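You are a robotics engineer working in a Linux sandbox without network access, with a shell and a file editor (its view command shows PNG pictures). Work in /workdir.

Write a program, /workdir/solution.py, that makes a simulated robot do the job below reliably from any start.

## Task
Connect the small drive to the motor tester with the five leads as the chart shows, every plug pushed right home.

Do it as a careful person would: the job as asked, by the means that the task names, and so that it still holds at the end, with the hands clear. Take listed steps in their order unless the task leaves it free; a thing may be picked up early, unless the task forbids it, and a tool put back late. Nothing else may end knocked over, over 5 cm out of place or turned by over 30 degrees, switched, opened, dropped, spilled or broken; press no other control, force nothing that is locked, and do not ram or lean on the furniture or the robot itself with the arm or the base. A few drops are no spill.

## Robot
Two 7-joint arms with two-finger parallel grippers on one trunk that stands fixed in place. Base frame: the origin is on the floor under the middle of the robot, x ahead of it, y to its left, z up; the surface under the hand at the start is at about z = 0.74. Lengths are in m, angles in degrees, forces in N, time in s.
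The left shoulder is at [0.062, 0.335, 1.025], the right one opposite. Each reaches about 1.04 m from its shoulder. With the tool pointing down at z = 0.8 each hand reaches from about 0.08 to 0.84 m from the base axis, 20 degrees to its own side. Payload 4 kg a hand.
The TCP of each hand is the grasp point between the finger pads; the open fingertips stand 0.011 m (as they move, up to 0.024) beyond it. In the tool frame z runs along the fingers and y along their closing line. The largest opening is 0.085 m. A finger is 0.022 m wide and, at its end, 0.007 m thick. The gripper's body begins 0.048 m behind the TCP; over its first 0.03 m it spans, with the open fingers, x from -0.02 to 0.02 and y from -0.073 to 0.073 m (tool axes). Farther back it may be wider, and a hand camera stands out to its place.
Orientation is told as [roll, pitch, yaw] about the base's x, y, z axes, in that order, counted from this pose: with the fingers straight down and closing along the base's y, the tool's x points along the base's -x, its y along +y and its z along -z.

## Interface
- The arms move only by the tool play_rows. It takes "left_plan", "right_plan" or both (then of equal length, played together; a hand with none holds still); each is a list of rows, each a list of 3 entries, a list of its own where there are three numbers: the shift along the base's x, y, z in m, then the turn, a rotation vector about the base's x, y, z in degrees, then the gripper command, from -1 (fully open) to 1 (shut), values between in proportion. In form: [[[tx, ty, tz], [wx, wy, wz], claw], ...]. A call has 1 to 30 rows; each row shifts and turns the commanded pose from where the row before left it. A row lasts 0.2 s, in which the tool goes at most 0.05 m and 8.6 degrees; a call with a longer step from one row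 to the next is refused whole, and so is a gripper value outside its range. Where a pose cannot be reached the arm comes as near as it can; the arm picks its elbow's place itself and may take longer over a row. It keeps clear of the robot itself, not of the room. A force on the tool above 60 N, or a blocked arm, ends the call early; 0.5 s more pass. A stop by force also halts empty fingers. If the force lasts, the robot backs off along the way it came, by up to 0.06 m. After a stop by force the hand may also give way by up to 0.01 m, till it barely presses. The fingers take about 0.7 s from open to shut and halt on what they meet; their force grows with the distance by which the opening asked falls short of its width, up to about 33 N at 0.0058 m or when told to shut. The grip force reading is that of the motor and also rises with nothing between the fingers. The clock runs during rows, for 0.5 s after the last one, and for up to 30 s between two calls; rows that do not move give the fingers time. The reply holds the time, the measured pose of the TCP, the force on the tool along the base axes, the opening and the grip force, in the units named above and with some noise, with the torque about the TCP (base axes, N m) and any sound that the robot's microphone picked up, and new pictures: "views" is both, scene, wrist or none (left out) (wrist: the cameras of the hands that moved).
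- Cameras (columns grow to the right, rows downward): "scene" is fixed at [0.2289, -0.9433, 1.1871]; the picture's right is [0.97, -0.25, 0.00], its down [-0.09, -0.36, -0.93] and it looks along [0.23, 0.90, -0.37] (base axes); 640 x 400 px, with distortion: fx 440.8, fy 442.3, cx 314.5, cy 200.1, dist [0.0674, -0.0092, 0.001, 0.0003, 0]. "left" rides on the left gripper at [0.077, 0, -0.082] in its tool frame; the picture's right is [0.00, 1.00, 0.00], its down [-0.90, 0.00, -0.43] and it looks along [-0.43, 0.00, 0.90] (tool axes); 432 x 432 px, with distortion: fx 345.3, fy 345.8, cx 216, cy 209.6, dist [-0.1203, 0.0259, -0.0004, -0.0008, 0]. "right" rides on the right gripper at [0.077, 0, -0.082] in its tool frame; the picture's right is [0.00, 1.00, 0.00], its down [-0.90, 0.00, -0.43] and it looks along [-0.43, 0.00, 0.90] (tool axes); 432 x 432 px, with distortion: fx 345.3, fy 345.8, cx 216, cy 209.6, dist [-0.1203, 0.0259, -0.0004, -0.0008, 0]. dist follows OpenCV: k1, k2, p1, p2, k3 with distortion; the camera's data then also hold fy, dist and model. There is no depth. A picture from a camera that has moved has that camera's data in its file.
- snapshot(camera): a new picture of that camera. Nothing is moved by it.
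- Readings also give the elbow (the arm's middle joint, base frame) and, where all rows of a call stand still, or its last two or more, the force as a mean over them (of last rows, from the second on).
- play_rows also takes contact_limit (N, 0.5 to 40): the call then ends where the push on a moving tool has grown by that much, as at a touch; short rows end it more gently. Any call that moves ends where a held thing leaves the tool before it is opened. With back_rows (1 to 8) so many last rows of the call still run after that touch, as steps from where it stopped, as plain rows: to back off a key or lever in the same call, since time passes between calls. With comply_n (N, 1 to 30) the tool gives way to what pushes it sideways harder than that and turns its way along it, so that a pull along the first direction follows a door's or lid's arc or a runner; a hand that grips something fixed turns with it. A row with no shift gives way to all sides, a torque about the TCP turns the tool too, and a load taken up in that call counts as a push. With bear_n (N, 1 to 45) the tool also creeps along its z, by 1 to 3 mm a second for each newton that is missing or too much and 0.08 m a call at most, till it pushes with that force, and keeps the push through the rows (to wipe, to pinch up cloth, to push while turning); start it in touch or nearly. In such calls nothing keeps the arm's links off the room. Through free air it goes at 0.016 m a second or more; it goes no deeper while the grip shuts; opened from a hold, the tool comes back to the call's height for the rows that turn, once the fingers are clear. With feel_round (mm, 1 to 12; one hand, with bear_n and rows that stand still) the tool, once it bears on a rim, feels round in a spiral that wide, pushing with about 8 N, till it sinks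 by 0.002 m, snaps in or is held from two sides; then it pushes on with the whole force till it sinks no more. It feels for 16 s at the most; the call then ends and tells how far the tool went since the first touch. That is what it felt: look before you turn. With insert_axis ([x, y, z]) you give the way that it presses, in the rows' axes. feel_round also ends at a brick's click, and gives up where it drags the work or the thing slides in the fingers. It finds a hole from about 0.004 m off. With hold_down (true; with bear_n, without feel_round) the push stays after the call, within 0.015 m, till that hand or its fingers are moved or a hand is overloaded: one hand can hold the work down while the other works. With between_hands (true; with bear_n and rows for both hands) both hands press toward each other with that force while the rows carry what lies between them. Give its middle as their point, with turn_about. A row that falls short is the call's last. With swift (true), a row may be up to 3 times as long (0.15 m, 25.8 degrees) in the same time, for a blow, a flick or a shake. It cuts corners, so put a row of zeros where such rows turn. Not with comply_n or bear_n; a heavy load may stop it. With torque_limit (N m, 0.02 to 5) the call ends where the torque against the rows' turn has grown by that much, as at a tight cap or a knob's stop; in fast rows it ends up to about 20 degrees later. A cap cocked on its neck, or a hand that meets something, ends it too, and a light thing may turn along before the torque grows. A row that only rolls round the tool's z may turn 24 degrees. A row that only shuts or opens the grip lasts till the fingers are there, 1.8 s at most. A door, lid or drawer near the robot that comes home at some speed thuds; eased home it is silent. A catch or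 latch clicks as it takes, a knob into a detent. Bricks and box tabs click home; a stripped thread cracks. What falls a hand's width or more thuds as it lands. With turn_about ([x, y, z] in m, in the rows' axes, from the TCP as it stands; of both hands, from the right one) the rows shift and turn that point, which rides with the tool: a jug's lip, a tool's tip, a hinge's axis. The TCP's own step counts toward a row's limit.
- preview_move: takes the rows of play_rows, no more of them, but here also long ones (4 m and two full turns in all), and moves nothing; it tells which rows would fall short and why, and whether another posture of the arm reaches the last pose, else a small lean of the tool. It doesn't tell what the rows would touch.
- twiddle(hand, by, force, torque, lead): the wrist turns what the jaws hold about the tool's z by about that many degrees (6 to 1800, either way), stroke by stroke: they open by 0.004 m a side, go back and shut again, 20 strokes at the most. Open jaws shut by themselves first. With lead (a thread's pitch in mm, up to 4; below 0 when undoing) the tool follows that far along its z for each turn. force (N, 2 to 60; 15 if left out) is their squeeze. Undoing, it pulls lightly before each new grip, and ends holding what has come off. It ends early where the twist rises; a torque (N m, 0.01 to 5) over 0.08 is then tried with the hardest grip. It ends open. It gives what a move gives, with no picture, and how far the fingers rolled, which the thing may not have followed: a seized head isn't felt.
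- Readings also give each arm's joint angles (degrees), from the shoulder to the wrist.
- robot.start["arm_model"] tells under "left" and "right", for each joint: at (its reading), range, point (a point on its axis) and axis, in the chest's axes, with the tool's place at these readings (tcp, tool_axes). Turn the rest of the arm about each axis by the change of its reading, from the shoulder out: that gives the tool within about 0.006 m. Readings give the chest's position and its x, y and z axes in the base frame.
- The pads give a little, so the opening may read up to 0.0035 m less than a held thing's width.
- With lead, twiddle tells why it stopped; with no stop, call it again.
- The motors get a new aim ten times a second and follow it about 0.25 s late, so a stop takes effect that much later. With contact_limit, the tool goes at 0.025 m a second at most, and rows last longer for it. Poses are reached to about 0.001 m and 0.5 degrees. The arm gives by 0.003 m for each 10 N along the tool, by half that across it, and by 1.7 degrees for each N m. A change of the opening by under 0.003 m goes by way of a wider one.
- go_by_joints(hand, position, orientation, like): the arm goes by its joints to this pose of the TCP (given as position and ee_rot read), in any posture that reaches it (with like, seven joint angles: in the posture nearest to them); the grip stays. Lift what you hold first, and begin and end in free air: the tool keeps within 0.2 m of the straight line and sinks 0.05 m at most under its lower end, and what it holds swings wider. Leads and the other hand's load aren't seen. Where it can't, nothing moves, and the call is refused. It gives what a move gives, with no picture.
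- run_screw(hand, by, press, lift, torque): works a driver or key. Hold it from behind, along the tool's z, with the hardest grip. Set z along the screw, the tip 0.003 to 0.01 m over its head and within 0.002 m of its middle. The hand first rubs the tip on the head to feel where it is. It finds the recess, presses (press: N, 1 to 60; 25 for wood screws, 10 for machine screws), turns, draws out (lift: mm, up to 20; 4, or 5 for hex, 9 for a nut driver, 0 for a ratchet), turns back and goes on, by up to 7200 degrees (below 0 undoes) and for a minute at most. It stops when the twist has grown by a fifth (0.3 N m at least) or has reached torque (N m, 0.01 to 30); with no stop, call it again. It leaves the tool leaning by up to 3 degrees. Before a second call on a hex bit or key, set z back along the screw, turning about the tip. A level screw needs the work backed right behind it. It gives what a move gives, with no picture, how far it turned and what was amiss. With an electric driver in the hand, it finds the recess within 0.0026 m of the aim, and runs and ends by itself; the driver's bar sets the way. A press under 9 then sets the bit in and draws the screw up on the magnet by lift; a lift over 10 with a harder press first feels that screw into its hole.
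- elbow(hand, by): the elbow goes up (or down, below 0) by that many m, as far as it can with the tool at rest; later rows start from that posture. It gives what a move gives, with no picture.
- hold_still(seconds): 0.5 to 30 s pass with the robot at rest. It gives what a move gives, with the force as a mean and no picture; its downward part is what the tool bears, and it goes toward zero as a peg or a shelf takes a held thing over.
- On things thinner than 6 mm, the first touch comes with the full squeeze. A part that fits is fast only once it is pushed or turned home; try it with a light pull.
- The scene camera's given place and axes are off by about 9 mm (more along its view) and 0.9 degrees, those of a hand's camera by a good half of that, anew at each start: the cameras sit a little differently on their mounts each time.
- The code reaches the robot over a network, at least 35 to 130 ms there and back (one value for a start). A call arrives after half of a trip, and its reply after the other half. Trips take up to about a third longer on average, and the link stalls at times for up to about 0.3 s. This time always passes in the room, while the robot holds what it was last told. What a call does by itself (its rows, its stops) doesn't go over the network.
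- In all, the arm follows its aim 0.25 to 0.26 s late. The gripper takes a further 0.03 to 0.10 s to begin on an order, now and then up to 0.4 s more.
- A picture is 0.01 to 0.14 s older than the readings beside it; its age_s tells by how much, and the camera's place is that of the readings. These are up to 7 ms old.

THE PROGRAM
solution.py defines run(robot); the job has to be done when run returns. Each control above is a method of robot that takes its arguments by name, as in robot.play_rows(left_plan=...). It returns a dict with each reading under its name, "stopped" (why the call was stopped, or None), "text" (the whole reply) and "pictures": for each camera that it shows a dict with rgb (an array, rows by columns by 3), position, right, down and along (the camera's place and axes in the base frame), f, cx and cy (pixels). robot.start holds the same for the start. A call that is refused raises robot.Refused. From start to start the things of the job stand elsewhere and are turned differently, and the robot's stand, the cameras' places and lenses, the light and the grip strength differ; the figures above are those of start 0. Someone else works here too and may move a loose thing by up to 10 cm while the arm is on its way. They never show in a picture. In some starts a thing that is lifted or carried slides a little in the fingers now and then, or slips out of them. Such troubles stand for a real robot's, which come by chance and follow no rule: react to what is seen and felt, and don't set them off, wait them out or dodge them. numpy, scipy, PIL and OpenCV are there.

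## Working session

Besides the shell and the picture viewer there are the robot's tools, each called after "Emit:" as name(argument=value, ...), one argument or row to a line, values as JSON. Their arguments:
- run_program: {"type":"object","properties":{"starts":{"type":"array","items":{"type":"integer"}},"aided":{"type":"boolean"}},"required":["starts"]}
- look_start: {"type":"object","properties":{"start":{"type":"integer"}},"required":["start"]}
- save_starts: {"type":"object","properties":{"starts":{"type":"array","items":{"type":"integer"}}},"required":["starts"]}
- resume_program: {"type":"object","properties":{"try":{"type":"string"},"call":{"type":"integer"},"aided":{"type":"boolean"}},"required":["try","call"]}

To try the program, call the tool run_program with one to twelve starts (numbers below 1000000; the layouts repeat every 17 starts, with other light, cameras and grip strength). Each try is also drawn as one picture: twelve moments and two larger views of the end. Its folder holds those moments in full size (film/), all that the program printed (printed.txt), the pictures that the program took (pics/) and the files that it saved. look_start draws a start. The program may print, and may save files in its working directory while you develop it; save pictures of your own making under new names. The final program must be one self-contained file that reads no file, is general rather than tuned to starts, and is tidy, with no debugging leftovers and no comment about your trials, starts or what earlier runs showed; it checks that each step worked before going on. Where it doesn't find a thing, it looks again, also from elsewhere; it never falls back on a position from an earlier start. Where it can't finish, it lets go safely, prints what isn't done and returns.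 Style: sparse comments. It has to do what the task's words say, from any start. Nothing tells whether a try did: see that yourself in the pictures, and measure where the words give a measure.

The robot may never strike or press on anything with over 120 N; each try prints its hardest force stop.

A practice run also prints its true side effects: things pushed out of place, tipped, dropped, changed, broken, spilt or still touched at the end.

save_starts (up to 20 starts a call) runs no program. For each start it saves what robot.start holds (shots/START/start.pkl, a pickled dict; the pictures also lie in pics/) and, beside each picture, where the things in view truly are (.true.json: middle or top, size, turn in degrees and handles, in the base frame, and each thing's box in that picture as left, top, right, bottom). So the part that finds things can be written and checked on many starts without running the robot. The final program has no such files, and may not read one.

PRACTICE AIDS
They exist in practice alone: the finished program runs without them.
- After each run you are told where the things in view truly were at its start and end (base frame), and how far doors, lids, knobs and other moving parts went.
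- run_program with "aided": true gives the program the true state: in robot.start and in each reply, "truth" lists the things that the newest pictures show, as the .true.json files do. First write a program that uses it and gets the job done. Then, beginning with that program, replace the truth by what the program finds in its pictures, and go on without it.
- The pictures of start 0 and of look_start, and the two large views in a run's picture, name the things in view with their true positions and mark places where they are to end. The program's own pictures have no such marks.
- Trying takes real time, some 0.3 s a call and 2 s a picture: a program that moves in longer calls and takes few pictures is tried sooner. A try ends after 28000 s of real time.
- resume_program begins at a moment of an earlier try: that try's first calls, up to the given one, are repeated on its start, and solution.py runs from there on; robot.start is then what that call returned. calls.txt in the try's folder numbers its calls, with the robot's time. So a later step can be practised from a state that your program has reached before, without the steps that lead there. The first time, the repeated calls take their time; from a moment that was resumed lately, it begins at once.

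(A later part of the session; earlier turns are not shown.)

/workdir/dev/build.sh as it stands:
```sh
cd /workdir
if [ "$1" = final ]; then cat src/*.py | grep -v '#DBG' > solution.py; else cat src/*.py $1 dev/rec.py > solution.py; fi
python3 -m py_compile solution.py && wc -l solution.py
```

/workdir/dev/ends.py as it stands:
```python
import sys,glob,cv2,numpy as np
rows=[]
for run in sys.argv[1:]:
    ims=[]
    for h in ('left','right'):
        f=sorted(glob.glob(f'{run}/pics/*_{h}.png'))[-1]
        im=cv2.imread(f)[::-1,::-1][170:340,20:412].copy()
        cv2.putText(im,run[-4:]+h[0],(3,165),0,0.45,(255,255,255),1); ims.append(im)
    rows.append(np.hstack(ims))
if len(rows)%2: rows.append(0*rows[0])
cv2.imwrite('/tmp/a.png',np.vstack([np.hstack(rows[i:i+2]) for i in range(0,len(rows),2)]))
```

```bash
cd /workdir && cat src/f_job.py | grep -v '#DBG'
```

```text
class Job(Workplace):
    """Looks, connects or frees one plug, and looks again, till all are seen to be home."""

    def __init__(self, robot):
        super().__init__(robot)
        self.last_seen = {}
        self.tries, self.drags, self.tips, self.pushes = (Counter() for _ in range(4))

    def work(self):
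        self.find_boxes()
        self.study()
        counts = []
        while not counts or len(counts) - np.argmax(counts) < PATIENCE:
            counts.append(len(self.seated))
            if not self.unseated():
                if all([self.check_panel(end) for end in (0, 1)]):
                    return
                continue
            bench, loose = self.survey()
            if loose:
                self.next_step(bench, loose)
            elif self.unseated():
                raise Stuck("a plug was not found")
        raise Stuck("too many attempts in a row failed")

    def withdraw(self):
        """Set down what a hand still holds, and bring both clear."""
        if not self.panels:
            return
        for arm in self.arms:
            if arm.opening == 0 and arm.read("width") > 0.002:
                spot = self.origin + [-0.15, arm.side * 0.2, FINGERTIP + 0.002]
                self.put_down(arm, (spot, 0, arm.yaw))
            self.rise(arm)
            self.rest(arm)

    def rest(self, arm, ahead=0.0, outward=0.0, down=0.0, look=False):
        """Bring a hand to its place high over its own half of the bench."""
        place = self.origin + [ahead - 0.19, arm.side * (0.24 + outward), 0.41 - down]
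        if norm(arm.position - place) > 0.01:
            arm.move((place, 3, arm.side * 3), opening=FULL_OPENING, step=0.049, rest=3 * look)
            arm.relax()

    def rise(self, arm):
        height = self.origin[2] + TRAVEL_HEIGHT - arm.position[2]
        if height > 0.005:
            arm.shift(height * UP, 0.025)

    def lift_clear(self, arm):
        """Lift an empty hand slowly; give way to a cable caught on it, so that it slips off."""
        height, angles = CLEAR_HEIGHT, arm.read("ee_rot")[1:]
        while height > TRAVEL_HEIGHT and not arm.reaches(self.above(arm.position, height), *angles):
            height -= 0.01
        for _ in range(5):
            if arm.shift(self.above(arm.position, height) - arm.position, contact_limit=4):
                return
            pull = arm.read("contact_force")
            arm.shift(0.03 * pull / max(norm(pull), 2), contact_limit=4)

    def make_room(self, end, point):
        other = self.arms[1 - end]
        short = 0.3 - other.side * (other.position[1] - point[1])
        if short > 0.02:
            other.shift(np.array([0, other.side * short, 0]), 0.045)

    def find_boxes(self):
        for arm in self.arms:
            arm.move((np.array([0.42, arm.side * 0.26, 1.1]), 0, arm.side * 10))
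        found = []
        for x, y, pitch in [(0.6, 0.17, -12), (0.7, 0.3, -25), (0.5, 0.22, -15), (0.75, 0.16, -25)]:
            for arm in self.arms:
                arm.relax()
                found += find_panels(arm.look_at(np.array([x, arm.side * y, 0.8]), 0.45, pitch, 0))
            panels = [panel for _, panel in sorted(found, key=lambda item: -item[0])]
            apart = [panel for panel in panels if norm(panel.centre - panels[0].centre) > 0.24]
            if apart:
                self.panels = sorted([panels[0], apart[0]], key=lambda panel: -panel.centre[1])
                return
        raise Stuck("the tester and the drive were not found")

    def study(self):
        """Measure both panels and read from the chart which lead goes where."""
        for attempt in range(3):
            for end, arm in enumerate(self.arms):
                self.rest(self.arms[1 - end])
                self.panels[end] = calibrate(arm, self.panels[end])
            for aside, distance, pitch in [(0, 0.48, -33), (0.05, 0.54, -40), (-0.07, 0.54, -40)]:
                target = self.origin + self.panels[1].frame @ [0.28, aside * (1 + attempt), 0.21]
                view = self.arms[1].look_at(target, distance, pitch, self.panels[1].yaw + 5, -6)
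                self.wiring = read_chart(view, self.panels)
                if self.wiring:
                    return
        raise Stuck("the chart could not be read")

    def survey(self):
        """Map the bench; while a plug is missing, look from elsewhere and accept fainter signs.

        Give the first map and the loose plugs by their keys.
        """
        maps, sights = [], {colour: [] for colour in COLOURS}
        middle = self.origin + [-0.15, 0, PLUG_RADIUS]
        shifts = [(0, 0, 0), (0.1, 0.1, 0.06), (0.08, -0.08, 0.08), (-0.04, 0.12, 0.05)]
        for shift, least in zip(shifts, (1.05, 0.95, 0.85, 0.4)):
            for arm in self.arms:
                self.rest(arm, *shift, look=True)
            views = [arm.view() for arm in self.arms]
            if not maps:
                self.edge = self.edge or front_edge(views, self.origin, self.panels[0].yaw)
                self.review_sockets(views)
            maps.append(Bench(views, middle, 0.56, 1.3, self.is_open))
            loose = {}
            for colour in dict(self.unseated()):
                sights[colour] += [(score, plug) for score, plug in maps[-1].find_plugs(colour)
                                   if self.may_be_loose(plug, views)]
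                clear = self.name_ends(colour, sights[colour], Bench.CLEAR)
                self.last_seen |= clear
                covered = [maps[0].find_again(plug) for key, plug in self.last_seen.items()
                           if key[0] == colour and key not in clear.keys() | self.seated]
                loose |= self.name_ends(colour, sights[colour] + covered, least)
            if len(loose) == len(self.unseated()):
                break
        return maps[0], loose

    def review_sockets(self, views):
        """Look more closely at a panel that does not look as it was left."""
        for end, view in enumerate(views):
            gaps = {(colour, end): self.gap((colour, end), [view]) for colour in COLOURS}
            if any(gap > 0.003 if k in self.seated else gap < np.inf for k, gap in gaps.items()):
                self.check_panel(end)

    def may_be_loose(self, plug, views):
        """Whether a sighting is neither its lead's end in a socket nor too far from that."""
        spots = [self.in_socket(key, 0).centre for key in self.seated if key[0] == plug.colour]
        return all(norm(view.project(plug.centre) - view.project(spot)) > 16
                   and norm(plug.centre - spot) < LEAD_LENGTH + 0.1
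                   for spot in spots for view in views)

    def name_ends(self, colour, sights, least):
        """Tell which of a lead's loose ends the clearest sightings are."""
        ends, plugs = [end for end in (0, 1) if (colour, end) not in self.seated], []
        for score, plug in sorted(sights, key=lambda sight: -sight[0]):
            if score > least and all(0.04 < norm(plug.centre - other.centre) < LEAD_LENGTH + 0.1
                                     for other in plugs):
                plugs.append(plug)
        plugs = sorted(plugs[:len(ends)], key=lambda plug: -plug.centre[1])
        if len(plugs) == 1 and len(ends) == 2:
            expected = [self.last_seen.get((colour, end), self.panels[end]).centre for end in ends]
            ends.sort(key=lambda end: norm(plugs[0].centre - expected[end]))
        return {(colour, end): plug for end, plug in zip(ends, plugs)}

    def next_step(self, bench, loose):
        """Pull a plug that lies badly to a better place, or else connect the next one."""
        ready = {key: plug for key, plug in loose.items() if self.can_grasp(plug, key[1])}
        walled = [key for key in loose if key not in ready and (self.drags[key] < 3 or not ready)]
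        awkward = walled or [key for key, plug in ready.items()
                             if self.drags[key] < 2 and self.clash(key, plug, loose) > 0.7]
        if awkward:
            key = min(awkward, key=lambda key: loose[key].centre[0] + 0.03 * self.drags[key])
        else:
            key = self.next_plug(bench, ready)
        crowded = self.is_crowded(bench, key, loose) and self.drags[key] % 3 < 2
        if awkward or crowded or self.tries[key] >= 3:
            self.drag(bench, key, loose)
        else:
            self.connect(key, ready)

    def is_crowded(self, bench, key, loose):
        """Whether a plug is half covered, is hemmed in, or would lay its lead on a neighbour."""
        plug = loose[key]
        own, others = (bench.taken(layer, plug.at(plug.TOP))
                       for layer in (bench.lead(plug.colour), bench.others(plug.colour)))
        return (own < 0.6 and others > 0.05) or any(
            other.hems_in(plug) or (plug.hems_in(other) and self.will_cover(*key, other) > 0.4)
            for other in loose.values() if other is not plug)

    def next_plug(self, bench, loose):
        """The first plug of the order in which the leads are least in each other's way."""
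        costs = Counter()
        for key, other in itertools.permutations(loose, 2):
            now, later = self.hindrance(bench, loose, key, other)
            costs[key, other] += now + 0.15 * self.tries[key] + 0.25 * max(self.drags[key] - 3, 0)
            costs[other, key] += later + 0.1 * (loose[key].centre - self.origin)[0]
        followers = {other_end(key) for key in loose if self.needs_both_hands(key, loose)}

        @cache
        def best(waiting):
            half_done = {key for key in waiting if other_end(key) not in waiting}
            totals = [(sum(costs[key, other] for other in waiting) + 0.2 * len(half_done)
                       + best(waiting - {key})[0], key) for key in half_done & followers or waiting]
            return min(totals, default=(0, None))

        return best(frozenset(loose))[1]

    def hindrance(self, bench, loose, key, other):
        """How much another plug and its cable hinder taking this one: now, and once it is in."""
        plug, colour = loose[key], other[0]
        now = 5 * loose[other].hems_in(plug)
        later = 2 * self.will_cover(*other, plug) + 4 * (not self.can_grasp(plug, key[1], {other}))
        partner = loose.get(other_end(other), loose[other])
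        if colour == plug.colour:
            pushed_off = not self.is_open(plug.at([0.1, 0, 0]), 0.04)
            later += norm(plug.centre - self.socket(*other)) + pushed_off
        elif norm(loose[other].centre - plug.centre) <= norm(partner.centre - plug.centre):
            zones = [(0.3, plug.at(plug.FLANKS), 0.01), (2, plug.at(plug.TOP), 0.05),
                     (0.7, bench.trace(plug)[:40], 0)]
            now += sum(cost * (bench.taken(bench.lead(colour), zone) > least)
                       for cost, zone, least in zones)
        return now, later

    def drag(self, bench, key, loose):
        arm, plan = self.arms[key[1]], Tow(self, bench, key, loose).plan(self.drags[key])
        self.drags[key] += 1
        self.tries[key] = 0
        if plan is None:
            return
        (position, pitch, yaw), shift = plan
        self.make_room(key[1], position)
        over = position + turn(0, min(pitch, 0), yaw) @ [0, 0, TRAVEL_HEIGHT - FINGERTIP]
        if arm.move((over, pitch, yaw), opening=0.0):
            arm.move((position + 0.025 * UP, pitch, yaw), step=0.025)
            arm.move((position - 0.004 * UP, pitch, yaw), step=0.003, contact_limit=2.5)
            down = arm.position[2] < position[2] + 0.008
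            # Unless they go towards the boxes, the fingers can stretch a connected lead.
            limit = 18 if shift[0] > 0.4 * norm(shift) or not self.seated else 7
            if down and not arm.shift(shift, 0.008, bear_n=4, contact_limit=limit):
                arm.shift(-0.01 * shift / norm(shift))
        self.lift_clear(arm)

    def connect(self, key, loose):
        """Plug in one end of a lead, and the other too if that has to be held meanwhile."""
        partner, second = other_end(key), None
        arm, other = self.arms[key[1]], self.arms[partner[1]]
        first = self.take(key, loose[key])
        if not (first and self.lift(arm, first[1])):
            return
        if self.needs_both_hands(key, loose):
            second = self.take(partner, loose[partner])
            if not second:
                self.rest(other)
        self.deliver(key, *first)
        if second:
            self.rest(arm)
            if key not in self.seated:
                self.let_go(other)
            elif self.lift(other, second[1]):
                self.deliver(partner, *second)

    def needs_both_hands(self, key, loose):
        """Whether the other hand should hold the lead's other plug while this one goes in.

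        A slack cable coils, and its twist would roll a flat plug onto its edge.
        """
        partner = loose.get(other_end(key))
        if partner is None or partner.colour != "white":
            return False
        offset = self.socket(*key) - partner.centre
        slack = LEAD_LENGTH - norm(self.socket(*key) - partner.at([-PLUG_TAIL, 0, 0]))
        return self.arms[key[1]].side * offset[1] > 0.15 and norm(offset) > 0.22 and slack > 0.07

    def deliver(self, key, pose, held):
        if self.insert(key, held):
            self.seated.add(key)
            self.drags.clear()
        else:
            self.put_down(self.arms[key[1]], pose)

    def inspect(self, arm, plug):
        """Look down on a plug from two places; give it with their maps, or None if it is gone."""
        yaw = arm.wound(plug.yaw, plug.centre)
        views = [arm.look_at(plug.at([-GRIP_BACK, aside, 0]), 0.23, 12, yaw, 12 - CAMERA_TILT)
                 for aside in (0.03, -0.03)]
        maps = [Bench([view], plug.centre, 0.22, 0.22, self.is_open) for view in views]
        sights = []
        for bench in maps:
            sights += [(score, found) for score, found in bench.find_plugs(plug.colour)
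                       if score > 0.5 and norm(found.centre - plug.centre) < 0.045][:1]
        if not sights:
            return None
        guesses = [found for _, found in sorted(sights, key=lambda sight: -sight[0])]
        if len(sights) == 2:
            eyes = np.array([view.eye for view in views])
            spots = np.array([found.centre for _, found in sights])
            base = eyes[0] - eyes[1]
            part = base @ base / (base @ (base - spots[0] + spots[1]))
            guesses[1] = guesses[0]._replace(centre=np.mean(eyes + part * (spots - eyes), 0))
        guesses += [guess._replace(yaw=guess.yaw + 180) for guess in guesses]
        fits = [fit_plug(guess, views, (0.004, 0.002, 0.003, 4, 3)) for guess in guesses]
        found, share = max(fits, key=lambda fit: fit[1] + 0.02 * (fit is fits[0]))
        if found.centre[2] < plug.centre[2] + 0.002 and abs(found.pitch) < 5:
            found = found._replace(centre=self.above(found.centre, PLUG_RADIUS), pitch=0.0)
        return (found, maps) if share > 0.65 else None

    def way_in(self, end, plug, maps):
        """Where the hand comes down and where it grips; None if it cannot get at the plug.

        A cable across the plug is pushed back off it, and the fingertips stay over one beside it.
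        """
        def taken(zone):
            return min(bench.taken(bench.others(plug.colour), plug.at(zone)) for bench in maps)

        pose = self.grasp_pose(plug, CABLE if taken(plug.FLANKS) > 0.01 else 0.001)
        if not self.can_grasp(plug, end, margin=0.002):
            return None
        hooked = any(bench.lies_on_pin(colour, plug) for bench in maps for colour, _ in self.seated)
        if taken(plug.TOP) < 0.05 and not hooked:
            return pose[0], pose
        for ahead in np.outer(np.arange(0.015, 0.08, 0.01), [1, 0, 0]):
            shift = turn(yaw=plug.yaw) @ ahead
            if (taken(plug.JAWS + ahead) < 0.02
                    and self.can_grasp(plug._replace(centre=plug.centre + shift), end)):
                return pose[0] + shift, pose
        return None

    def take(self, key, plug):
        """Grip a plug by its body; give the hand's pose and the plug's place in the hand."""
        arm = self.arms[key[1]]
        self.tries[key] += 1
        self.last_seen.pop(key, None)
        self.make_room(key[1], plug.centre)
        seen = self.inspect(arm, plug)
        if seen is None:
            return None
        plug, way = seen[0], self.way_in(key[1], *seen)
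        if way is None:
            self.tries[key] += 2
            return None
        landing, (position, pitch, yaw) = way
        yaw = arm.wound(yaw, position)
        if not arm.move((self.above(landing, TRAVEL_HEIGHT), pitch, yaw),
                        opening=plug.width + 0.006, rest=3):
            return None
        arm.move((landing + 0.03 * UP, pitch, yaw), step=0.03)
        arm.move((landing + 0.018 * UP, pitch, yaw), contact_limit=5)
        arm.move((landing, pitch, yaw), (position, pitch, yaw), step=0.004, contact_limit=5)
        if 0.0007 < (high := arm.position[2] - position[2]) < 0.004:
            arm.shift(-high * UP)
        held = Plug(plug.colour, (plug.centre - arm.position) @ arm.frame * [1, 0, 1],
                    plug.pitch - pitch, 0.0)
        x, _, z = held.at([-GRIP_BACK, 0, 0])
        if abs(x) > 0.006 or z < 0.0008 - FINGERTIP:
            self.tries[key] += 1
        elif plug.is_on_edge(arm.grip(0.0)):
            self.lay_flat(key, plug._replace(pitch=0.0, yaw=yaw))
            return None
        elif plug.is_gripped(arm.read("width")):
            return (position, pitch, yaw), held
        self.let_go(arm)
        return None

    def lay_flat(self, key, plug):
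        """Tip over a flat plug that stands on its edge in the fingers.

        It only falls with its cable's twist, which is mostly towards the boxes.
        """
        arm = self.arms[key[1]]
        roll = TIPPING_ROLL * (arm.side if self.tips[key] % 3 < 2 else -arm.side)
        self.tips[key] += 1
        poses = self.tipping_poses(arm, plug, roll, self.last_seen.values())
        if poses is None:
            self.let_go(arm)
            return
        self.tries[key] = min(self.tries[key], 2)
        (position, _, yaw), out = poses
        upright = self.above(position, 0.065), 0, yaw
        arm.grip(plug.width + 0.006)
        arm.move(self.grasp_pose(plug, TIPPING_GRIP))
        arm.grip(0.0)
        arm.shift(0.03 * UP)
        if (arm.move(upright, contact_limit=5)
                and arm.move((position + 0.03 * UP, 0, yaw), roll=roll, contact_limit=5)):
            arm.shift(-0.033 * UP, 0.004, contact_limit=2)
            arm.grip(0.019)
            arm.move(out, roll=roll, step=0.004, contact_limit=5)
        arm.move(upright)
        if arm.opening == 0:
            arm.move((self.above(position, FINGERTIP + TIPPING_GRIP), 0, yaw), contact_limit=3)
        self.let_go(arm)

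    def lift(self, arm, held):
        """Lift a gripped plug; tell whether it came along."""
        self.rise(arm)
        if held.is_gripped(arm.read("width")):
            return True
        self.let_go(arm)
        return False

    def let_go(self, arm):
        """Open in two steps while still low, so that nothing rides up between the fingers."""
        arm.grip(0.026)
        arm.shift(0.025 * UP)
        arm.grip(0.06)
        self.lift_clear(arm)

    def put_down(self, arm, pose):
        position, pitch, yaw = pose
        self.rise(arm)
        if arm.read("width") > 0.002:
            arm.move((self.above(position, TRAVEL_HEIGHT), pitch, yaw),
                     (position + 0.04 * UP, pitch, yaw), step=0.025)
            arm.move(pose, contact_limit=3)
            self.let_go(arm)

    def aim(self, key, held, gap):
        """The hand's pose that sets the held plug's tip so far before its socket."""
        panel, pitch = self.panels[key[1]], np.clip(-held.pitch, -25, 4)
        tip = turn(0, pitch, panel.yaw) @ held.at([PLUG_FACE + held.pin, 0, 0])
        return self.socket(*key) - gap * panel.frame[:, 0] - tip, pitch, panel.yaw

    def depth(self, end, held):
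        arm = self.arms[end]
        tip = arm.position + arm.frame @ held.at([PLUG_FACE + held.pin, 0, 0])
        return self.panels[end].local(tip)[0]

    def check_hold(self, arm, held):
        """Where the plug sits in the fingers now; None if it is gone or badly held."""
        _, pitch, yaw = arm.read("ee_rot")
        centre, view = arm.position + arm.frame @ held.centre, arm.view()
        expected = Plug(held.colour, centre, pitch + held.pitch, yaw)
        seen, share = fit_plug(expected, [view], (0.004, 0.0004, 0.003, 5, 0.7))
        ends = lattice([-PLUG_FACE, PLUG_FACE + held.pin], 0, 0)
        slid = np.abs(view.project(seen.at(ends)) - view.project(expected.at(ends)))[:, 1].max()
        if slid < 8:
            seen = seen._replace(centre=(seen.centre + expected.centre) / 2,
                                 pitch=(seen.pitch + expected.pitch) / 2)
        held = Plug(held.colour, (seen.centre - arm.position) @ arm.frame, seen.pitch - pitch, 0.0)
        usable = -8 < held.pitch < 27 and held.centre[0] > -0.002
        return held if usable and share > 0.55 and held.is_gripped(arm.read("width")) else None

    def insert(self, key, held):
        """Carry the held plug to its socket and push it home; tell whether it is."""
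        end = key[1]
        arm, axis = self.arms[end], self.panels[end].frame[:, 0]
        pose = self.aim(key, held, 0.022)
        if not arm.move((self.above(pose[0], TRAVEL_HEIGHT), *pose[1:]), pose, contact_limit=10):
            return False
        for attempt in range(3):
            arm.move(self.aim(key, held, 0.008), contact_limit=4, rest=3, look=True)
            held = self.check_hold(arm, held)
            if held is None:
                break
            arm.move(self.aim(key, held, 0.004), contact_limit=4)
            arm.move(self.aim(key, held, -0.008), step=0.003, contact_limit=6)
            if self.depth(end, held) < 0.004:
                arm.play([], rest=2, bear_n=10, feel_round=4 + 2 * attempt,
                         insert_axis=axis.tolist())
            if self.depth(end, held) > 0.004 and self.push_home(end, held):
                return True
            for _ in range(3):
                if self.depth(end, held) > -0.004:
                    arm.shift(-axis * (self.depth(end, held) + 0.01), 0.005)
        arm.shift(-0.02 * axis, 0.01)
        return False

    def push_home(self, end, held):
        """Push till the plug goes no further, and let go if that is all the way."""
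        arm, axis = self.arms[end], self.panels[end].frame[:, 0]
        for force in (22, 23):
            arm.shift(axis * (held.pin - self.depth(end, held) + 0.02), 0.003, contact_limit=force)
            snapped = "snap" in arm.reply["text"]
            for _ in range(3):
                arm.shift(0.002 * axis, rest=3)
                push = -arm.read("contact_force") @ axis
                if push > 7:
                    break
            short = held.pin - self.depth(end, held)
            if short < (0.0035 if snapped else 0.0015):
                arm.shift(-push * WRIST_GIVE * axis)
                arm.grip(held.width + 0.009)
                arm.shift(0.02 * UP, 0.01)
                self.lift_clear(arm)
                return True
        return False

    def check_panel(self, end):
        """See that each plug of a panel is right home; tell whether all were."""
        arm, panel, good = self.arms[end], self.panels[end], True
        self.rest(self.arms[1 - end])
        views = [arm.look_at(panel.at([-0.02, aside, 0]), 0.25, 0, panel.yaw, -6)
                 for aside in (0.02, -0.02)]
        for key in itertools.product(COLOURS, [end]):
            gap = self.gap(key, views)
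            if gap < 0.001 + 0.0005 * self.pushes[key]:
                self.seated.add(key)
            elif gap < np.inf or key in self.seated:
                good = False
                self.seated.discard(key)
                self.pushes[key] = min(self.pushes[key] + 1, 2)
                if self.push_again(end, self.in_socket(key, gap if gap < np.inf else 0)):
                    self.seated.add(key)
        self.rest(arm)
        return good

    def push_again(self, end, plug):
        """Take hold of a plug in its socket and push it home; tell whether it was there."""
        arm, held = self.arms[end], Plug(plug.colour, np.array([GRIP_BACK, 0, -0.018]), 0.0, 0.0)
        position, opening = plug.centre - turn(yaw=plug.yaw) @ held.centre, plug.width + 0.009
        arm.move((self.above(position, TRAVEL_HEIGHT), 0, plug.yaw), opening=opening, rest=2)
        there = arm.move((position, 0, plug.yaw), contact_limit=5) and plug.is_gripped(arm.grip(0))
        if not (there and self.push_home(end, held)):
            arm.grip(opening)
            self.lift_clear(arm)
        return there


def run(robot):
    job = Job(robot)
    try:
        job.work()
        print("All five leads are connected as the chart shows, and every plug is home.")
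    except (Stuck, robot.Refused) as trouble:
        left = ", ".join(f"{colour} at the {BOXES[end]}" for colour, end in job.unseated())
        print(f"Not finished: {trouble}. Not plugged in: {left or 'none, but not all seen home'}.")
    finally:
        job.withdraw()
```

```bash
cd /workdir && sh dev/build.sh
```

```text
1502 solution.py
```

Emit:
run_program(
  starts=[6015,6032,6049,6066,6016,6033,6050,6067,6001,6005],
  aided=true,
)

```text
start 6015: the program ran to its end; ended at 683 s after 267 calls; force stops 0; side effects: none; picture: runs/048_start6015/film.png
truly, at the start (base frame, m): blue lead middle [0.284, 0.023, 0.743]; blue plug middle [0.27, 0.304, 0.747], turned 3.0 degrees; blue plug middle [0.298, -0.259, 0.747], turned -177.0 degrees; white lead middle [0.424, -0.055, 0.744]; white plug middle [0.469, 0.22, 0.748], turned -15.0 degrees; white plug middle [0.387, -0.332, 0.747], turned 172.0 degrees; red lead middle [0.39, 0.107, 0.743]; red plug middle [0.392, 0.389, 0.747], turned 0.0 degrees; red plug middle [0.388, -0.175, 0.747], turned 180.0 degrees; green lead middle [0.545, -0.118, 0.743]; green plug middle [0.548, 0.164, 0.747], turned -1.0 degrees; green plug middle [0.542, -0.4, 0.747], turned 179.0 degrees; yellow lead middle [0.458, 0.02, 0.743]; yellow plug middle [0.451, 0.301, 0.747], turned -6.0 degrees; yellow plug middle [0.466, -0.262, 0.747], turned -179.0 degrees
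truly, at the end (base frame, m): blue lead middle [0.409, 0.024, 0.769]; blue plug middle [0.546, 0.15, 0.796], turned -90.0 degrees; blue plug middle [0.546, -0.105, 0.796], turned -90.0 degrees; white lead middle [0.419, -0.085, 0.764]; white plug middle [0.543, 0.06, 0.796], turned -90.0 degrees; white plug middle [0.543, -0.24, 0.796], turned -90.0 degrees; red lead middle [0.438, 0.044, 0.777]; red plug middle [0.546, 0.24, 0.796], turned -90.0 degrees; red plug middle [0.546, -0.15, 0.796], turned -90.0 degrees; green lead middle [0.444, -0.032, 0.764]; green plug middle [0.546, 0.105, 0.796], turned -90.0 degrees; green plug middle [0.546, -0.06, 0.796], turned -90.0 degrees; yellow lead middle [0.45, 0.001, 0.768]; yellow plug middle [0.546, 0.195, 0.796], turned -90.0 degrees; yellow plug middle [0.546, -0.195, 0.796], turned -90.0 degrees
All five leads are connected as the chart shows, and every plug is home.

start 6032: the program ran to its end; ended at 701 s after 278 calls; force stops 0; side effects: none; picture: runs/048_start6032/film.png
truly, at the start (base frame, m): blue lead middle [0.284, 0.023, 0.743]; blue plug middle [0.27, 0.304, 0.747], turned 3.0 degrees; blue plug middle [0.298, -0.259, 0.747], turned -177.0 degrees; white lead middle [0.424, -0.055, 0.744]; white plug middle [0.469, 0.22, 0.748], turned -15.0 degrees; white plug middle [0.387, -0.332, 0.747], turned 172.0 degrees; red lead middle [0.39, 0.107, 0.743]; red plug middle [0.392, 0.389, 0.747], turned 0.0 degrees; red plug middle [0.388, -0.175, 0.747], turned 180.0 degrees; green lead middle [0.545, -0.118, 0.743]; green plug middle [0.548, 0.164, 0.747], turned -1.0 degrees; green plug middle [0.542, -0.4, 0.747], turned 179.0 degrees; yellow lead middle [0.458,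 0.02, 0.743]; yellow plug middle [0.451, 0.301, 0.747], turned -6.0 degrees; yellow plug middle [0.466, -0.262, 0.747], turned -179.0 degrees
truly, at the end (base frame, m): blue lead middle [0.418, -0.009, 0.764]; blue plug middle [0.546, 0.15, 0.796], turned -90.0 degrees; blue plug middle [0.546, -0.105, 0.796], turned -90.0 degrees; white lead middle [0.422, -0.072, 0.764]; white plug middle [0.543, 0.06, 0.796], turned -91.0 degrees; white plug middle [0.543, -0.24, 0.796], turned -90.0 degrees; red lead middle [0.437, 0.044, 0.778]; red plug middle [0.546, 0.24, 0.796], turned -90.0 degrees; red plug middle [0.546, -0.15, 0.796], turned -90.0 degrees; green lead middle [0.457, -0.047, 0.77]; green plug middle [0.546, 0.105, 0.796], turned -90.0 degrees; green plug middle [0.546, -0.06, 0.796], turned -90.0 degrees; yellow lead middle [0.441, -0.002, 0.765]; yellow plug middle [0.546, 0.195, 0.796], turned -91.0 degrees; yellow plug middle [0.546, -0.195, 0.796], turned -90.0 degrees
All five leads are connected as the chart shows, and every plug is home.

start 6049: the program ran to its end; ended at 689 s after 282 calls; force stops 0; side effects: none; picture: runs/048_start6049/film.png
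truly, at the start (base frame, m): blue lead middle [0.284, 0.023, 0.743]; blue plug middle [0.27, 0.304, 0.747], turned 3.0 degrees; blue plug middle [0.298, -0.259, 0.747], turned -177.0 degrees; white lead middle [0.424, -0.055, 0.744]; white plug middle [0.469, 0.22, 0.748], turned -15.0 degrees; white plug middle [0.387, -0.332, 0.747], turned 172.0 degrees; red lead middle [0.39, 0.108, 0.743]; red plug middle [0.392, 0.39, 0.747], turned 0.0 degrees; red plug middle [0.388, -0.174, 0.747], turned 180.0 degrees; green lead middle [0.545, -0.117, 0.743]; green plug middle [0.547, 0.165, 0.747], turned -1.0 degrees; green plug middle [0.542, -0.399, 0.747], turned 179.0 degrees; yellow lead middle [0.458, 0.02, 0.743]; yellow plug middle [0.451, 0.301, 0.747], turned -6.0 degrees; yellow plug middle [0.466, -0.261, 0.747], turned -179.0 degrees; wiring chart middle [0.843, 0.0, 0.963], turned -90.0 degrees
truly, at the end (base frame, m): blue lead middle [0.409, 0.024, 0.768]; blue plug middle [0.546, 0.15, 0.796], turned -90.0 degrees; blue plug middle [0.546, -0.105, 0.796], turned -90.0 degrees; white lead middle [0.417, -0.09, 0.764]; white plug middle [0.543, 0.06, 0.797], turned -90.0 degrees; white plug middle [0.544, -0.24, 0.796], turned -90.0 degrees; red lead middle [0.438, 0.044, 0.776]; red plug middle [0.546, 0.24, 0.796], turned -90.0 degrees; red plug middle [0.546, -0.15, 0.796], turned -90.0 degrees; green lead middle [0.444, -0.032, 0.764]; green plug middle [0.546, 0.105, 0.796], turned -89.0 degrees; green plug middle [0.546, -0.06, 0.796], turned -90.0 degrees; yellow lead middle [0.449, 0.003, 0.767]; yellow plug middle [0.546, 0.195, 0.796], turned -90.0 degrees; yellow plug middle [0.546, -0.195, 0.796], turned -90.0 degrees
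All five leads are connected as the chart shows, and every plug is home.

start 6066: the program ran to its end; ended at 709 s after 277 calls; force stops 0; side effects: none; picture: runs/048_start6066/film.png
truly, at the start (base frame, m): blue lead middle [0.284, 0.023, 0.743]; blue plug middle [0.27, 0.304, 0.747], turned 3.0 degrees; blue plug middle [0.298, -0.259, 0.747], turned -177.0 degrees; white lead middle [0.424, -0.055, 0.744]; white plug middle [0.469, 0.22, 0.748], turned -15.0 degrees; white plug middle [0.387, -0.332, 0.747], turned 172.0 degrees; red lead middle [0.39, 0.108, 0.743]; red plug middle [0.392, 0.39, 0.747], turned 0.0 degrees; red plug middle [0.388, -0.174, 0.747], turned 180.0 degrees; green lead middle [0.545, -0.117, 0.743]; green plug middle [0.547, 0.165, 0.747], turned -1.0 degrees; green plug middle [0.542, -0.399, 0.747], turned 179.0 degrees; yellow lead middle [0.458, 0.02, 0.743]; yellow plug middle [0.451, 0.301, 0.747], turned -6.0 degrees; yellow plug middle [0.466, -0.261, 0.747], turned -179.0 degrees
truly, at the end (base frame, m): blue lead middle [0.409, 0.024, 0.769]; blue plug middle [0.546, 0.15, 0.796], turned -90.0 degrees; blue plug middle [0.546, -0.105, 0.796], turned -90.0 degrees; white lead middle [0.419, -0.085, 0.764]; white plug middle [0.543, 0.06, 0.796], turned -90.0 degrees; white plug middle [0.544, -0.24, 0.796], turned -90.0 degrees; red lead middle [0.438, 0.044, 0.777]; red plug middle [0.546, 0.24, 0.796], turned -90.0 degrees; red plug middle [0.546, -0.15, 0.796], turned -90.0 degrees; green lead middle [0.445, -0.032, 0.763]; green plug middle [0.546, 0.105, 0.796], turned -90.0 degrees; green plug middle [0.546, -0.06, 0.796], turned -90.0 degrees; yellow lead middle [0.451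, 0.003, 0.768]; yellow plug middle [0.546, 0.195, 0.796], turned -90.0 degrees; yellow plug middle [0.546, -0.195, 0.796], turned -90.0 degrees
All five leads are connected as the chart shows, and every plug is home.

start 6016: the program ran to its end; ended at 952 s after 345 calls; force stops 0; side effects: none; picture: runs/048_start6016/film.png
truly, at the start (base frame, m): blue lead middle [0.474, -0.011, 0.744]; blue plug middle [0.426, 0.266, 0.747], turned 10.0 degrees; blue plug middle [0.519, -0.289, 0.748], turned -175.0 degrees; white lead middle [0.54, -0.066, 0.743]; white plug middle [0.596, 0.206, 0.747], turned -10.0 degrees; white plug middle [0.47, -0.335, 0.747], turned 168.0 degrees; red lead middle [0.505, -0.009, 0.745]; red plug middle [0.487, 0.271, 0.747], turned 4.0 degrees; red plug middle [0.562, -0.283, 0.747], turned -159.0 degrees; green lead middle [0.556, -0.112, 0.75]; green plug middle [0.566, 0.158, 0.748], turned 14.0 degrees; green plug middle [0.551, -0.377, 0.749], turned -151.0 degrees; yellow lead middle [0.637, -0.063, 0.743]; yellow plug middle [0.64, 0.219, 0.747], turned -1.0 degrees; yellow plug middle [0.633, -0.345, 0.747], turned 179.0 degrees
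truly, at the end (base frame, m): blue lead middle [0.51, -0.086, 0.765]; blue plug middle [0.646, 0.05, 0.796], turned -90.0 degrees; blue plug middle [0.646, -0.205, 0.796], turned -90.0 degrees; white lead middle [0.514, -0.184, 0.773]; white plug middle [0.643, -0.04, 0.796], turned -90.0 degrees; white plug middle [0.643, -0.339, 0.796], turned -90.0 degrees; red lead middle [0.533, -0.054, 0.771]; red plug middle [0.646, 0.14, 0.796], turned -89.0 degrees; red plug middle [0.646, -0.249, 0.796], turned -90.0 degrees; green lead middle [0.514, -0.095, 0.767]; green plug middle [0.646, 0.005, 0.796], turned -90.0 degrees; green plug middle [0.646, -0.16, 0.796], turned -90.0 degrees; yellow lead middle [0.538, -0.101, 0.774]; yellow plug middle [0.645, 0.095, 0.796], turned -89.0 degrees; yellow plug middle [0.645, -0.294, 0.796], turned -91.0 degrees
All five leads are connected as the chart shows, and every plug is home.

start 6033: the program ran to its end; ended at 836 s after 315 calls; force stops 0; side effects: none; picture: runs/048_start6033/film.png
truly, at the start (base frame, m): blue lead middle [0.474, -0.011, 0.744]; blue plug middle [0.426, 0.266, 0.747], turned 10.0 degrees; blue plug middle [0.519, -0.29, 0.748], turned -175.0 degrees; white lead middle [0.54, -0.066, 0.743]; white plug middle [0.596, 0.206, 0.747], turned -10.0 degrees; white plug middle [0.47, -0.335, 0.747], turned 168.0 degrees; red lead middle [0.505, -0.01, 0.745]; red plug middle [0.487, 0.271, 0.747], turned 4.0 degrees; red plug middle [0.562, -0.284, 0.747], turned -159.0 degrees; green lead middle [0.556, -0.112, 0.75]; green plug middle [0.566, 0.158, 0.748], turned 14.0 degrees; green plug middle [0.551, -0.377, 0.749], turned -151.0 degrees; yellow lead middle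 [0.636, -0.064, 0.743]; yellow plug middle [0.64, 0.218, 0.747], turned -1.0 degrees; yellow plug middle [0.633, -0.346, 0.747], turned 179.0 degrees
truly, at the end (base frame, m): blue lead middle [0.509, -0.074, 0.766]; blue plug middle [0.646, 0.05, 0.796], turned -90.0 degrees; blue plug middle [0.646, -0.205, 0.796], turned -90.0 degrees; white lead middle [0.515, -0.184, 0.772]; white plug middle [0.643, -0.04, 0.796], turned -90.0 degrees; white plug middle [0.643, -0.34, 0.796], turned -91.0 degrees; red lead middle [0.539, -0.056, 0.767]; red plug middle [0.646, 0.14, 0.796], turned -90.0 degrees; red plug middle [0.646, -0.25, 0.796], turned -91.0 degrees; green lead middle [0.502, -0.084, 0.767]; green plug middle [0.646, 0.005, 0.796], turned -90.0 degrees; green plug middle [0.646, -0.16, 0.796], turned -90.0 degrees; yellow lead middle [0.543, -0.101, 0.765]; yellow plug middle [0.646, 0.095, 0.796], turned -90.0 degrees; yellow plug middle [0.646, -0.295, 0.796], turned -90.0 degrees
All five leads are connected as the chart shows, and every plug is home.

start 6050: the program ran to its end; ended at 689 s after 284 calls; force stops 0; side effects: none; picture: runs/048_start6050/film.png
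truly, at the start (base frame, m): blue lead middle [0.474, -0.011, 0.744]; blue plug middle [0.426, 0.266, 0.747], turned 10.0 degrees; blue plug middle [0.519, -0.289, 0.748], turned -175.0 degrees; white lead middle [0.54, -0.066, 0.743]; white plug middle [0.596, 0.206, 0.747], turned -10.0 degrees; white plug middle [0.47, -0.335, 0.747], turned 168.0 degrees; red lead middle [0.505, -0.009, 0.745]; red plug middle [0.487, 0.271, 0.747], turned 4.0 degrees; red plug middle [0.562, -0.283, 0.747], turned -159.0 degrees; green lead middle [0.556, -0.112, 0.75]; green plug middle [0.566, 0.158, 0.748], turned 14.0 degrees; green plug middle [0.551, -0.377, 0.749], turned -151.0 degrees; yellow lead middle [0.637, -0.063, 0.743]; yellow plug middle [0.64, 0.219, 0.747], turned -1.0 degrees; yellow plug middle [0.633, -0.345, 0.747], turned 179.0 degrees
truly, at the end (base frame, m): blue lead middle [0.509, -0.07, 0.765]; blue plug middle [0.646, 0.05, 0.796], turned -90.0 degrees; blue plug middle [0.646, -0.205, 0.796], turned -90.0 degrees; white lead middle [0.515, -0.183, 0.771]; white plug middle [0.644, -0.04, 0.796], turned -90.0 degrees; white plug middle [0.643, -0.339, 0.797], turned -91.0 degrees; red lead middle [0.539, -0.057, 0.767]; red plug middle [0.646, 0.14, 0.796], turned -37.0 degrees; red plug middle [0.646, -0.25, 0.796], turned -90.0 degrees; green lead middle [0.503, -0.072, 0.767]; green plug middle [0.646, 0.005, 0.796], turned -90.0 degrees; green plug middle [0.646, -0.16, 0.796], turned -90.0 degrees; yellow lead middle [0.542, -0.099, 0.765]; yellow plug middle [0.646, 0.095, 0.796], turned -90.0 degrees; yellow plug middle [0.646, -0.295, 0.796], turned -91.0 degrees
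All five leads are connected as the chart shows, and every plug is home.

start 6067: the program ran to its end; ended at 783 s after 310 calls; force stops 0; side effects: none; picture: runs/048_start6067/film.png
truly, at the start (base frame, m): blue lead middle [0.474, -0.011, 0.744]; blue plug middle [0.426, 0.266, 0.747], turned 10.0 degrees; blue plug middle [0.519, -0.289, 0.748], turned -175.0 degrees; white lead middle [0.54, -0.066, 0.743]; white plug middle [0.596, 0.206, 0.747], turned -10.0 degrees; white plug middle [0.47, -0.335, 0.747], turned 168.0 degrees; red lead middle [0.505, -0.009, 0.745]; red plug middle [0.487, 0.271, 0.747], turned 4.0 degrees; red plug middle [0.562, -0.283, 0.747], turned -159.0 degrees; green lead middle [0.556, -0.112, 0.75]; green plug middle [0.566, 0.158, 0.748], turned 14.0 degrees; green plug middle [0.551, -0.377, 0.749], turned -151.0 degrees; yellow lead middle [0.637, -0.063, 0.743]; yellow plug middle [0.64, 0.219, 0.747], turned -1.0 degrees; yellow plug middle [0.633, -0.345, 0.747], turned 179.0 degrees
truly, at the end (base frame, m): blue lead middle [0.509, -0.076, 0.769]; blue plug middle [0.646, 0.05, 0.796], turned -90.0 degrees; blue plug middle [0.646, -0.205, 0.796], turned -90.0 degrees; white lead middle [0.516, -0.184, 0.77]; white plug middle [0.643, -0.04, 0.796], turned -90.0 degrees; white plug middle [0.644, -0.34, 0.796], turned -90.0 degrees; red lead middle [0.54, -0.057, 0.765]; red plug middle [0.646, 0.14, 0.796], turned -121.0 degrees; red plug middle [0.646, -0.25, 0.796], turned -90.0 degrees; green lead middle [0.514, -0.097, 0.765]; green plug middle [0.646, 0.005, 0.796], turned -90.0 degrees; green plug middle [0.646, -0.16, 0.796], turned -90.0 degrees; yellow lead middle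 [0.544, -0.099, 0.763]; yellow plug middle [0.646, 0.095, 0.796], turned -90.0 degrees; yellow plug middle [0.646, -0.295, 0.796], turned -89.0 degrees
All five leads are connected as the chart shows, and every plug is home.

start 6001: the program ran to its end; ended at 800 s after 307 calls; force stops 0; side effects: none; picture: runs/048_start6001/film.png
truly, at the start (base frame, m): blue lead middle [0.313, 0.021, 0.743]; blue plug middle [0.313, 0.303, 0.747], turned 0.0 degrees; blue plug middle [0.314, -0.261, 0.747], turned -180.0 degrees; white lead middle [0.408, -0.173, 0.743]; white plug middle [0.368, 0.104, 0.747], turned 9.0 degrees; white plug middle [0.456, -0.448, 0.747], turned -169.0 degrees; red lead middle [0.46, -0.193, 0.743]; red plug middle [0.42, 0.087, 0.747], turned 6.0 degrees; red plug middle [0.501, -0.472, 0.747], turned -173.0 degrees; green lead middle [0.427, -0.073, 0.743]; green plug middle [0.394, 0.206, 0.747], turned 4.0 degrees; green plug middle [0.495, -0.346, 0.748], turned -159.0 degrees; yellow lead middle [0.482, 0.014, 0.744]; yellow plug middle [0.511, 0.294, 0.747], turned -5.0 degrees; yellow plug middle [0.416, -0.258, 0.752], turned 156.0 degrees
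truly, at the end (base frame, m): blue lead middle [0.408, -0.071, 0.769]; blue plug middle [0.546, 0.05, 0.796], turned -90.0 degrees; blue plug middle [0.546, -0.205, 0.796], turned -90.0 degrees; white lead middle [0.417, -0.181, 0.765]; white plug middle [0.543, -0.04, 0.796], turned -90.0 degrees; white plug middle [0.544, -0.34, 0.796], turned -90.0 degrees; red lead middle [0.444, -0.065, 0.767]; red plug middle [0.546, 0.14, 0.796], turned 90.0 degrees; red plug middle [0.546, -0.25, 0.796], turned -90.0 degrees; green lead middle [0.413, -0.106, 0.765]; green plug middle [0.546, 0.005, 0.796], turned -91.0 degrees; green plug middle [0.546, -0.16, 0.796], turned -90.0 degrees; yellow lead middle [0.445, -0.092, 0.767]; yellow plug middle [0.546, 0.095, 0.796], turned -90.0 degrees; yellow plug middle [0.546, -0.295, 0.796], turned -91.0 degrees
All five leads are connected as the chart shows, and every plug is home.

start 6005: the program ran to its end; ended at 693 s after 269 calls; force stops 0; side effects: none; picture: runs/048_start6005/film.png
truly, at the start (base frame, m): blue lead middle [0.24, 0.005, 0.743]; blue plug middle [0.245, -0.277, 0.747], turned -179.0 degrees; white lead middle [0.31, 0.163, 0.743]; white plug middle [0.3, 0.442, 0.747], turned 2.0 degrees; white plug middle [0.32, -0.117, 0.747], turned -178.0 degrees; red lead middle [0.44, -0.052, 0.743]; red plug middle [0.465, 0.229, 0.747], turned -5.0 degrees; red plug middle [0.419, -0.332, 0.747], turned 176.0 degrees; green lead middle [0.449, -0.043, 0.744]; green plug middle [0.403, 0.235, 0.747], turned 7.0 degrees; green plug middle [0.49, -0.322, 0.747], turned -175.0 degrees; yellow lead middle [0.38, 0.089, 0.743]; yellow plug middle [0.389, 0.371, 0.747], turned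 -2.0 degrees; yellow plug middle [0.371, -0.192, 0.747], turned 178.0 degrees; wiring chart middle [0.793, 0.05, 0.963], turned -90.0 degrees
truly, at the end (base frame, m): blue lead middle [0.359, 0.069, 0.77]; blue plug middle [0.496, 0.2, 0.796], turned -90.0 degrees; blue plug middle [0.496, -0.055, 0.796], turned -90.0 degrees; white lead middle [0.367, -0.032, 0.767]; white plug middle [0.493, 0.11, 0.797], turned -90.0 degrees; white plug middle [0.493, -0.19, 0.797], turned -90.0 degrees; red lead middle [0.392, 0.097, 0.764]; red plug middle [0.496, 0.29, 0.796], turned -90.0 degrees; red plug middle [0.496, -0.1, 0.796], turned -90.0 degrees; green lead middle [0.377, 0.025, 0.768]; green plug middle [0.496, 0.155, 0.796], turned 90.0 degrees; green plug middle [0.496, -0.01, 0.796], turned -90.0 degrees; yellow lead middle [0.388, 0.046, 0.776]; yellow plug middle [0.496, 0.245, 0.796], turned -89.0 degrees; yellow plug middle [0.496, -0.145, 0.796], turned -90.0 degrees
All five leads are connected as the chart shows, and every plug is home.
```

```bash
cd /workdir && cat dev/seq.sh && sh dev/seq.sh runs/048* | cut -c1-900
```

```text
cd /workdir; python3 dev/sum.py "$@" | sed -E 's/miss  BAD( [a-z]+ [01]( +-?[0-9]\.[0-9]+){3})+ +//; s/ h0\.[0-9]+\/[0-9]\.[0-9] d[0-9.]+( \*)?( p[0-9]+)+ s-?[0-9.]+[0-9]/ IN/g; s/ c[a-z]inf//g; s/<All five.*/OK/; s/ DRAG /~/' | grep -vE '^[0-9]+ miss [a-z]+ [01]$' | cut -c1-90 | awk '/^==/ {printf "\n"} /^$/ {next} {printf "%s | ", $0}'; echo

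== runs/048_start6001 | 1 green1~2.0 | 2 green1~3.0 | 3 green1 w0.03/0.00 IN | 4 green0 IN | 5 red1~0.7 | 6 red1 IN | 7 red0 h0.72/4.1 d2.3 * d19.0 p6 p9 s-2.3 | 8 yellow0 IN | 9 yellow1 w0.04/0.00 IN | 10 white1 w0.13/0.01 <pick failed 0.0005 -0.0080 0.023 0.7796> <both False> IN | 11 white0 w0.11/0.01 <pick failed 0.0001 -0.0075 0.0232 0.779> | 12 white0~1.0 | 13 white0 IN | 14 blue0 IN | 15 blue1 IN.......... OK | 
== runs/048_start6005 | 1 blue0~1.0 | 2 blue1~1.0 | 3 red0~3.2 | 4 green1 IN | 5 green0 w0.30/0.00 IN | 6 red0 IN | 7 red1 IN | 8 yellow0 IN | 9 yellow1 IN | 10 white0 <both True> IN IN | 11 blue1 IN | 12 blue0 IN.......... OK | 
== runs/048_start6015 | 1 blue0~0.7 | 2 green0~2.6 | 3 green1 h0.68/1.5 d2.4 d13.5 * p4 p9 s-0.7 | 4 green0 w0.20/0.00 h0.68/2.3 d3.5 * d18.1 p5 p9 s-1.6 | 5 red1 w0.02/0.00 IN | 6 yellow1 IN | 7 white0 w0.11/0.00 <both True> IN h0.72/0.5 d1.2 d8.6 * p7 p7 s0.4 | 8 yellow0 h0.74/3.7 d2.2 d12.9 * p-3 p2 p5 s-0.4 | 9 red0 IN | 10 blue1 IN | 11 blue0 IN.......... OK | 
== runs/048_start6016 | 1 miss blue 1 BAD white 0 0.6008 0.2182 0.7471 | 3 white0~2.1 | 4 yellow1~1.2 | 5 yellow0~1.6 | 6 yellow0 w0.15/0.00 IN | 7 yellow1~5.2 | 8 yellow1~4.8 | 9 red1~7.7 | 10 yellow1~7.3 | 11 yellow1~4.6 | 12 green1~2.1 | 13 green1 IN | 14 yellow1~3.9 | 16 yellow1 w0.07/0.00 IN | 17 green0 IN | 18 red0 IN | 19 red1 w0.14/0.00 h0.87/10.9 d6.9 * p4 p9 s-7.6 | 20 blue0 IN | 21 blue1 IN | 22 white0 <both True> IN IN...... cy0.7.. cw0.7 OK | 
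== runs/048_start6032 | 1 blue0~0.7 | 2 green0~2.6 | 3 green1 <inspect: nothing> | 5 blue1 IN | 6 blue0 IN | 7 green1 IN | 8 green0 w0.21/0.00 IN | 9 red1 w0.02/0.00 IN | 10 yellow1 IN | 11 white0 w0.15/0.00 <both True> h0.86/0.5 d2.7 d11.8 * p4 p9 s-6.2 IN | 12 yellow0 IN | 13 red0 IN.......... OK | 
== runs/048_start6033 | 4 white0~1.9 | 5 yellow1~1.4 | 6 yellow0~1.5 | 7 green1 h0.74/3.8 d1.4 * d17.0 p6 p9 s0.5 | 8 green0 w0.16/0.00 IN | 9 yellow0 IN | 10 yellow1~3.5 | 11 yellow1~1.6 | 12 yellow1 IN | 13 red0 IN | 14 red1~1.8 | 15 red1 IN | 16 blue0 IN | 17 blue1~1.8 | 18 blue1 w0.04/0.00 IN | 19 white0 <both True> IN IN.......... OK | 
== runs/048_start6049 | 1 blue0~0.7 | 2 green0~2.6 | 3 green1 IN | 4 green0 w0.21/0.00 IN | 5 red1 w0.02/0.00 IN | 6 yellow1 IN | 7 white0 w0.10/0.00 LOST <lift failed 0.0001> | 8 white1 IN | 9 white0 w0.16/0.00 IN | 10 yellow0 IN | 11 red0 IN | 12 blue1 IN | 13 blue0 IN.......... OK | 
== runs/048_start6050 | 4 white0~2.1 | 5 yellow1~1.2 | 6 yellow0~1.6 | 7 green0 w0.06/0.00 IN | 8 green1 IN | 9 blue0 IN | 10 blue1 IN | 11 red1 h0.73/10.2 d7.6 * p5 p11 s-1.2 | 12 yellow0 IN | 13 red0 IN | 14 yellow1 IN | 15 white0 <both True> IN IN.......... OK | 
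== runs/048_start6066 | 1 blue0~0.7 | 2 green0~2.6 | 3 green1 IN | 4 green0~3.3 | 5 green0 w0.10/0.00 h0.79/3.4 d1.9 d13.3 * p5 p8 s-0.1 | 6 red1 w0.03/0.00 IN | 7 yellow1 h0.89/3.4 d2.7 d14.0 * p7 p8 s-0.4 | 8 white0 w0.15/0.00 <both True> IN IN | 9 yellow0 IN | 10 red0 IN | 11 blue1 IN | 12 blue0 IN.......... OK | 
== runs/048_start6067 | 4 white0~2.1 | 5 yellow1~1.2 | 6 yellow0~1.5 | 7 green0 w0.09/0.00 IN | 8 green1 IN | 9 blue0 IN | 10 blue1~2.2 | 11 blue1 h0.72/6.8 d1.8 d12.1 * p3 p9 s-1.2 | 12 red1 IN | 13 yellow0 IN | 14 red0 IN | 15 yellow1 IN | 16 white0 <both True> IN h0.61/2.4 d2.6 d10.6 * p9 s0.9......... cw1.2 p8 s-0.7..........  | 
```

```bash
cd /workdir && python3 dev/ends.py runs/048* && cp -r src src_v11 && sh dev/build.sh final && cp solution.py dev/final_v11.py && awk 'length>100' solution.py; grep -n "print(" solution.py; grep -n "#" solution.py; python3 -m pyflakes solution.py 2>&1 | head
```

```text
1427 solution.py
1422:        print("All five leads are connected as the chart shows, and every plug is home.")
1425:        print(f"Not finished: {trouble}. Not plugged in: {left or 'none, but not all seen home'}.")
41:# Log ratios red/green and blue/green, against a neutral surface.
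576:        # Past the bench's edge a pale floor would count as white.
1136:            # Unless they go towards the boxes, the fingers can stretch a connected lead.
python3.13: No module named pyflakes
```

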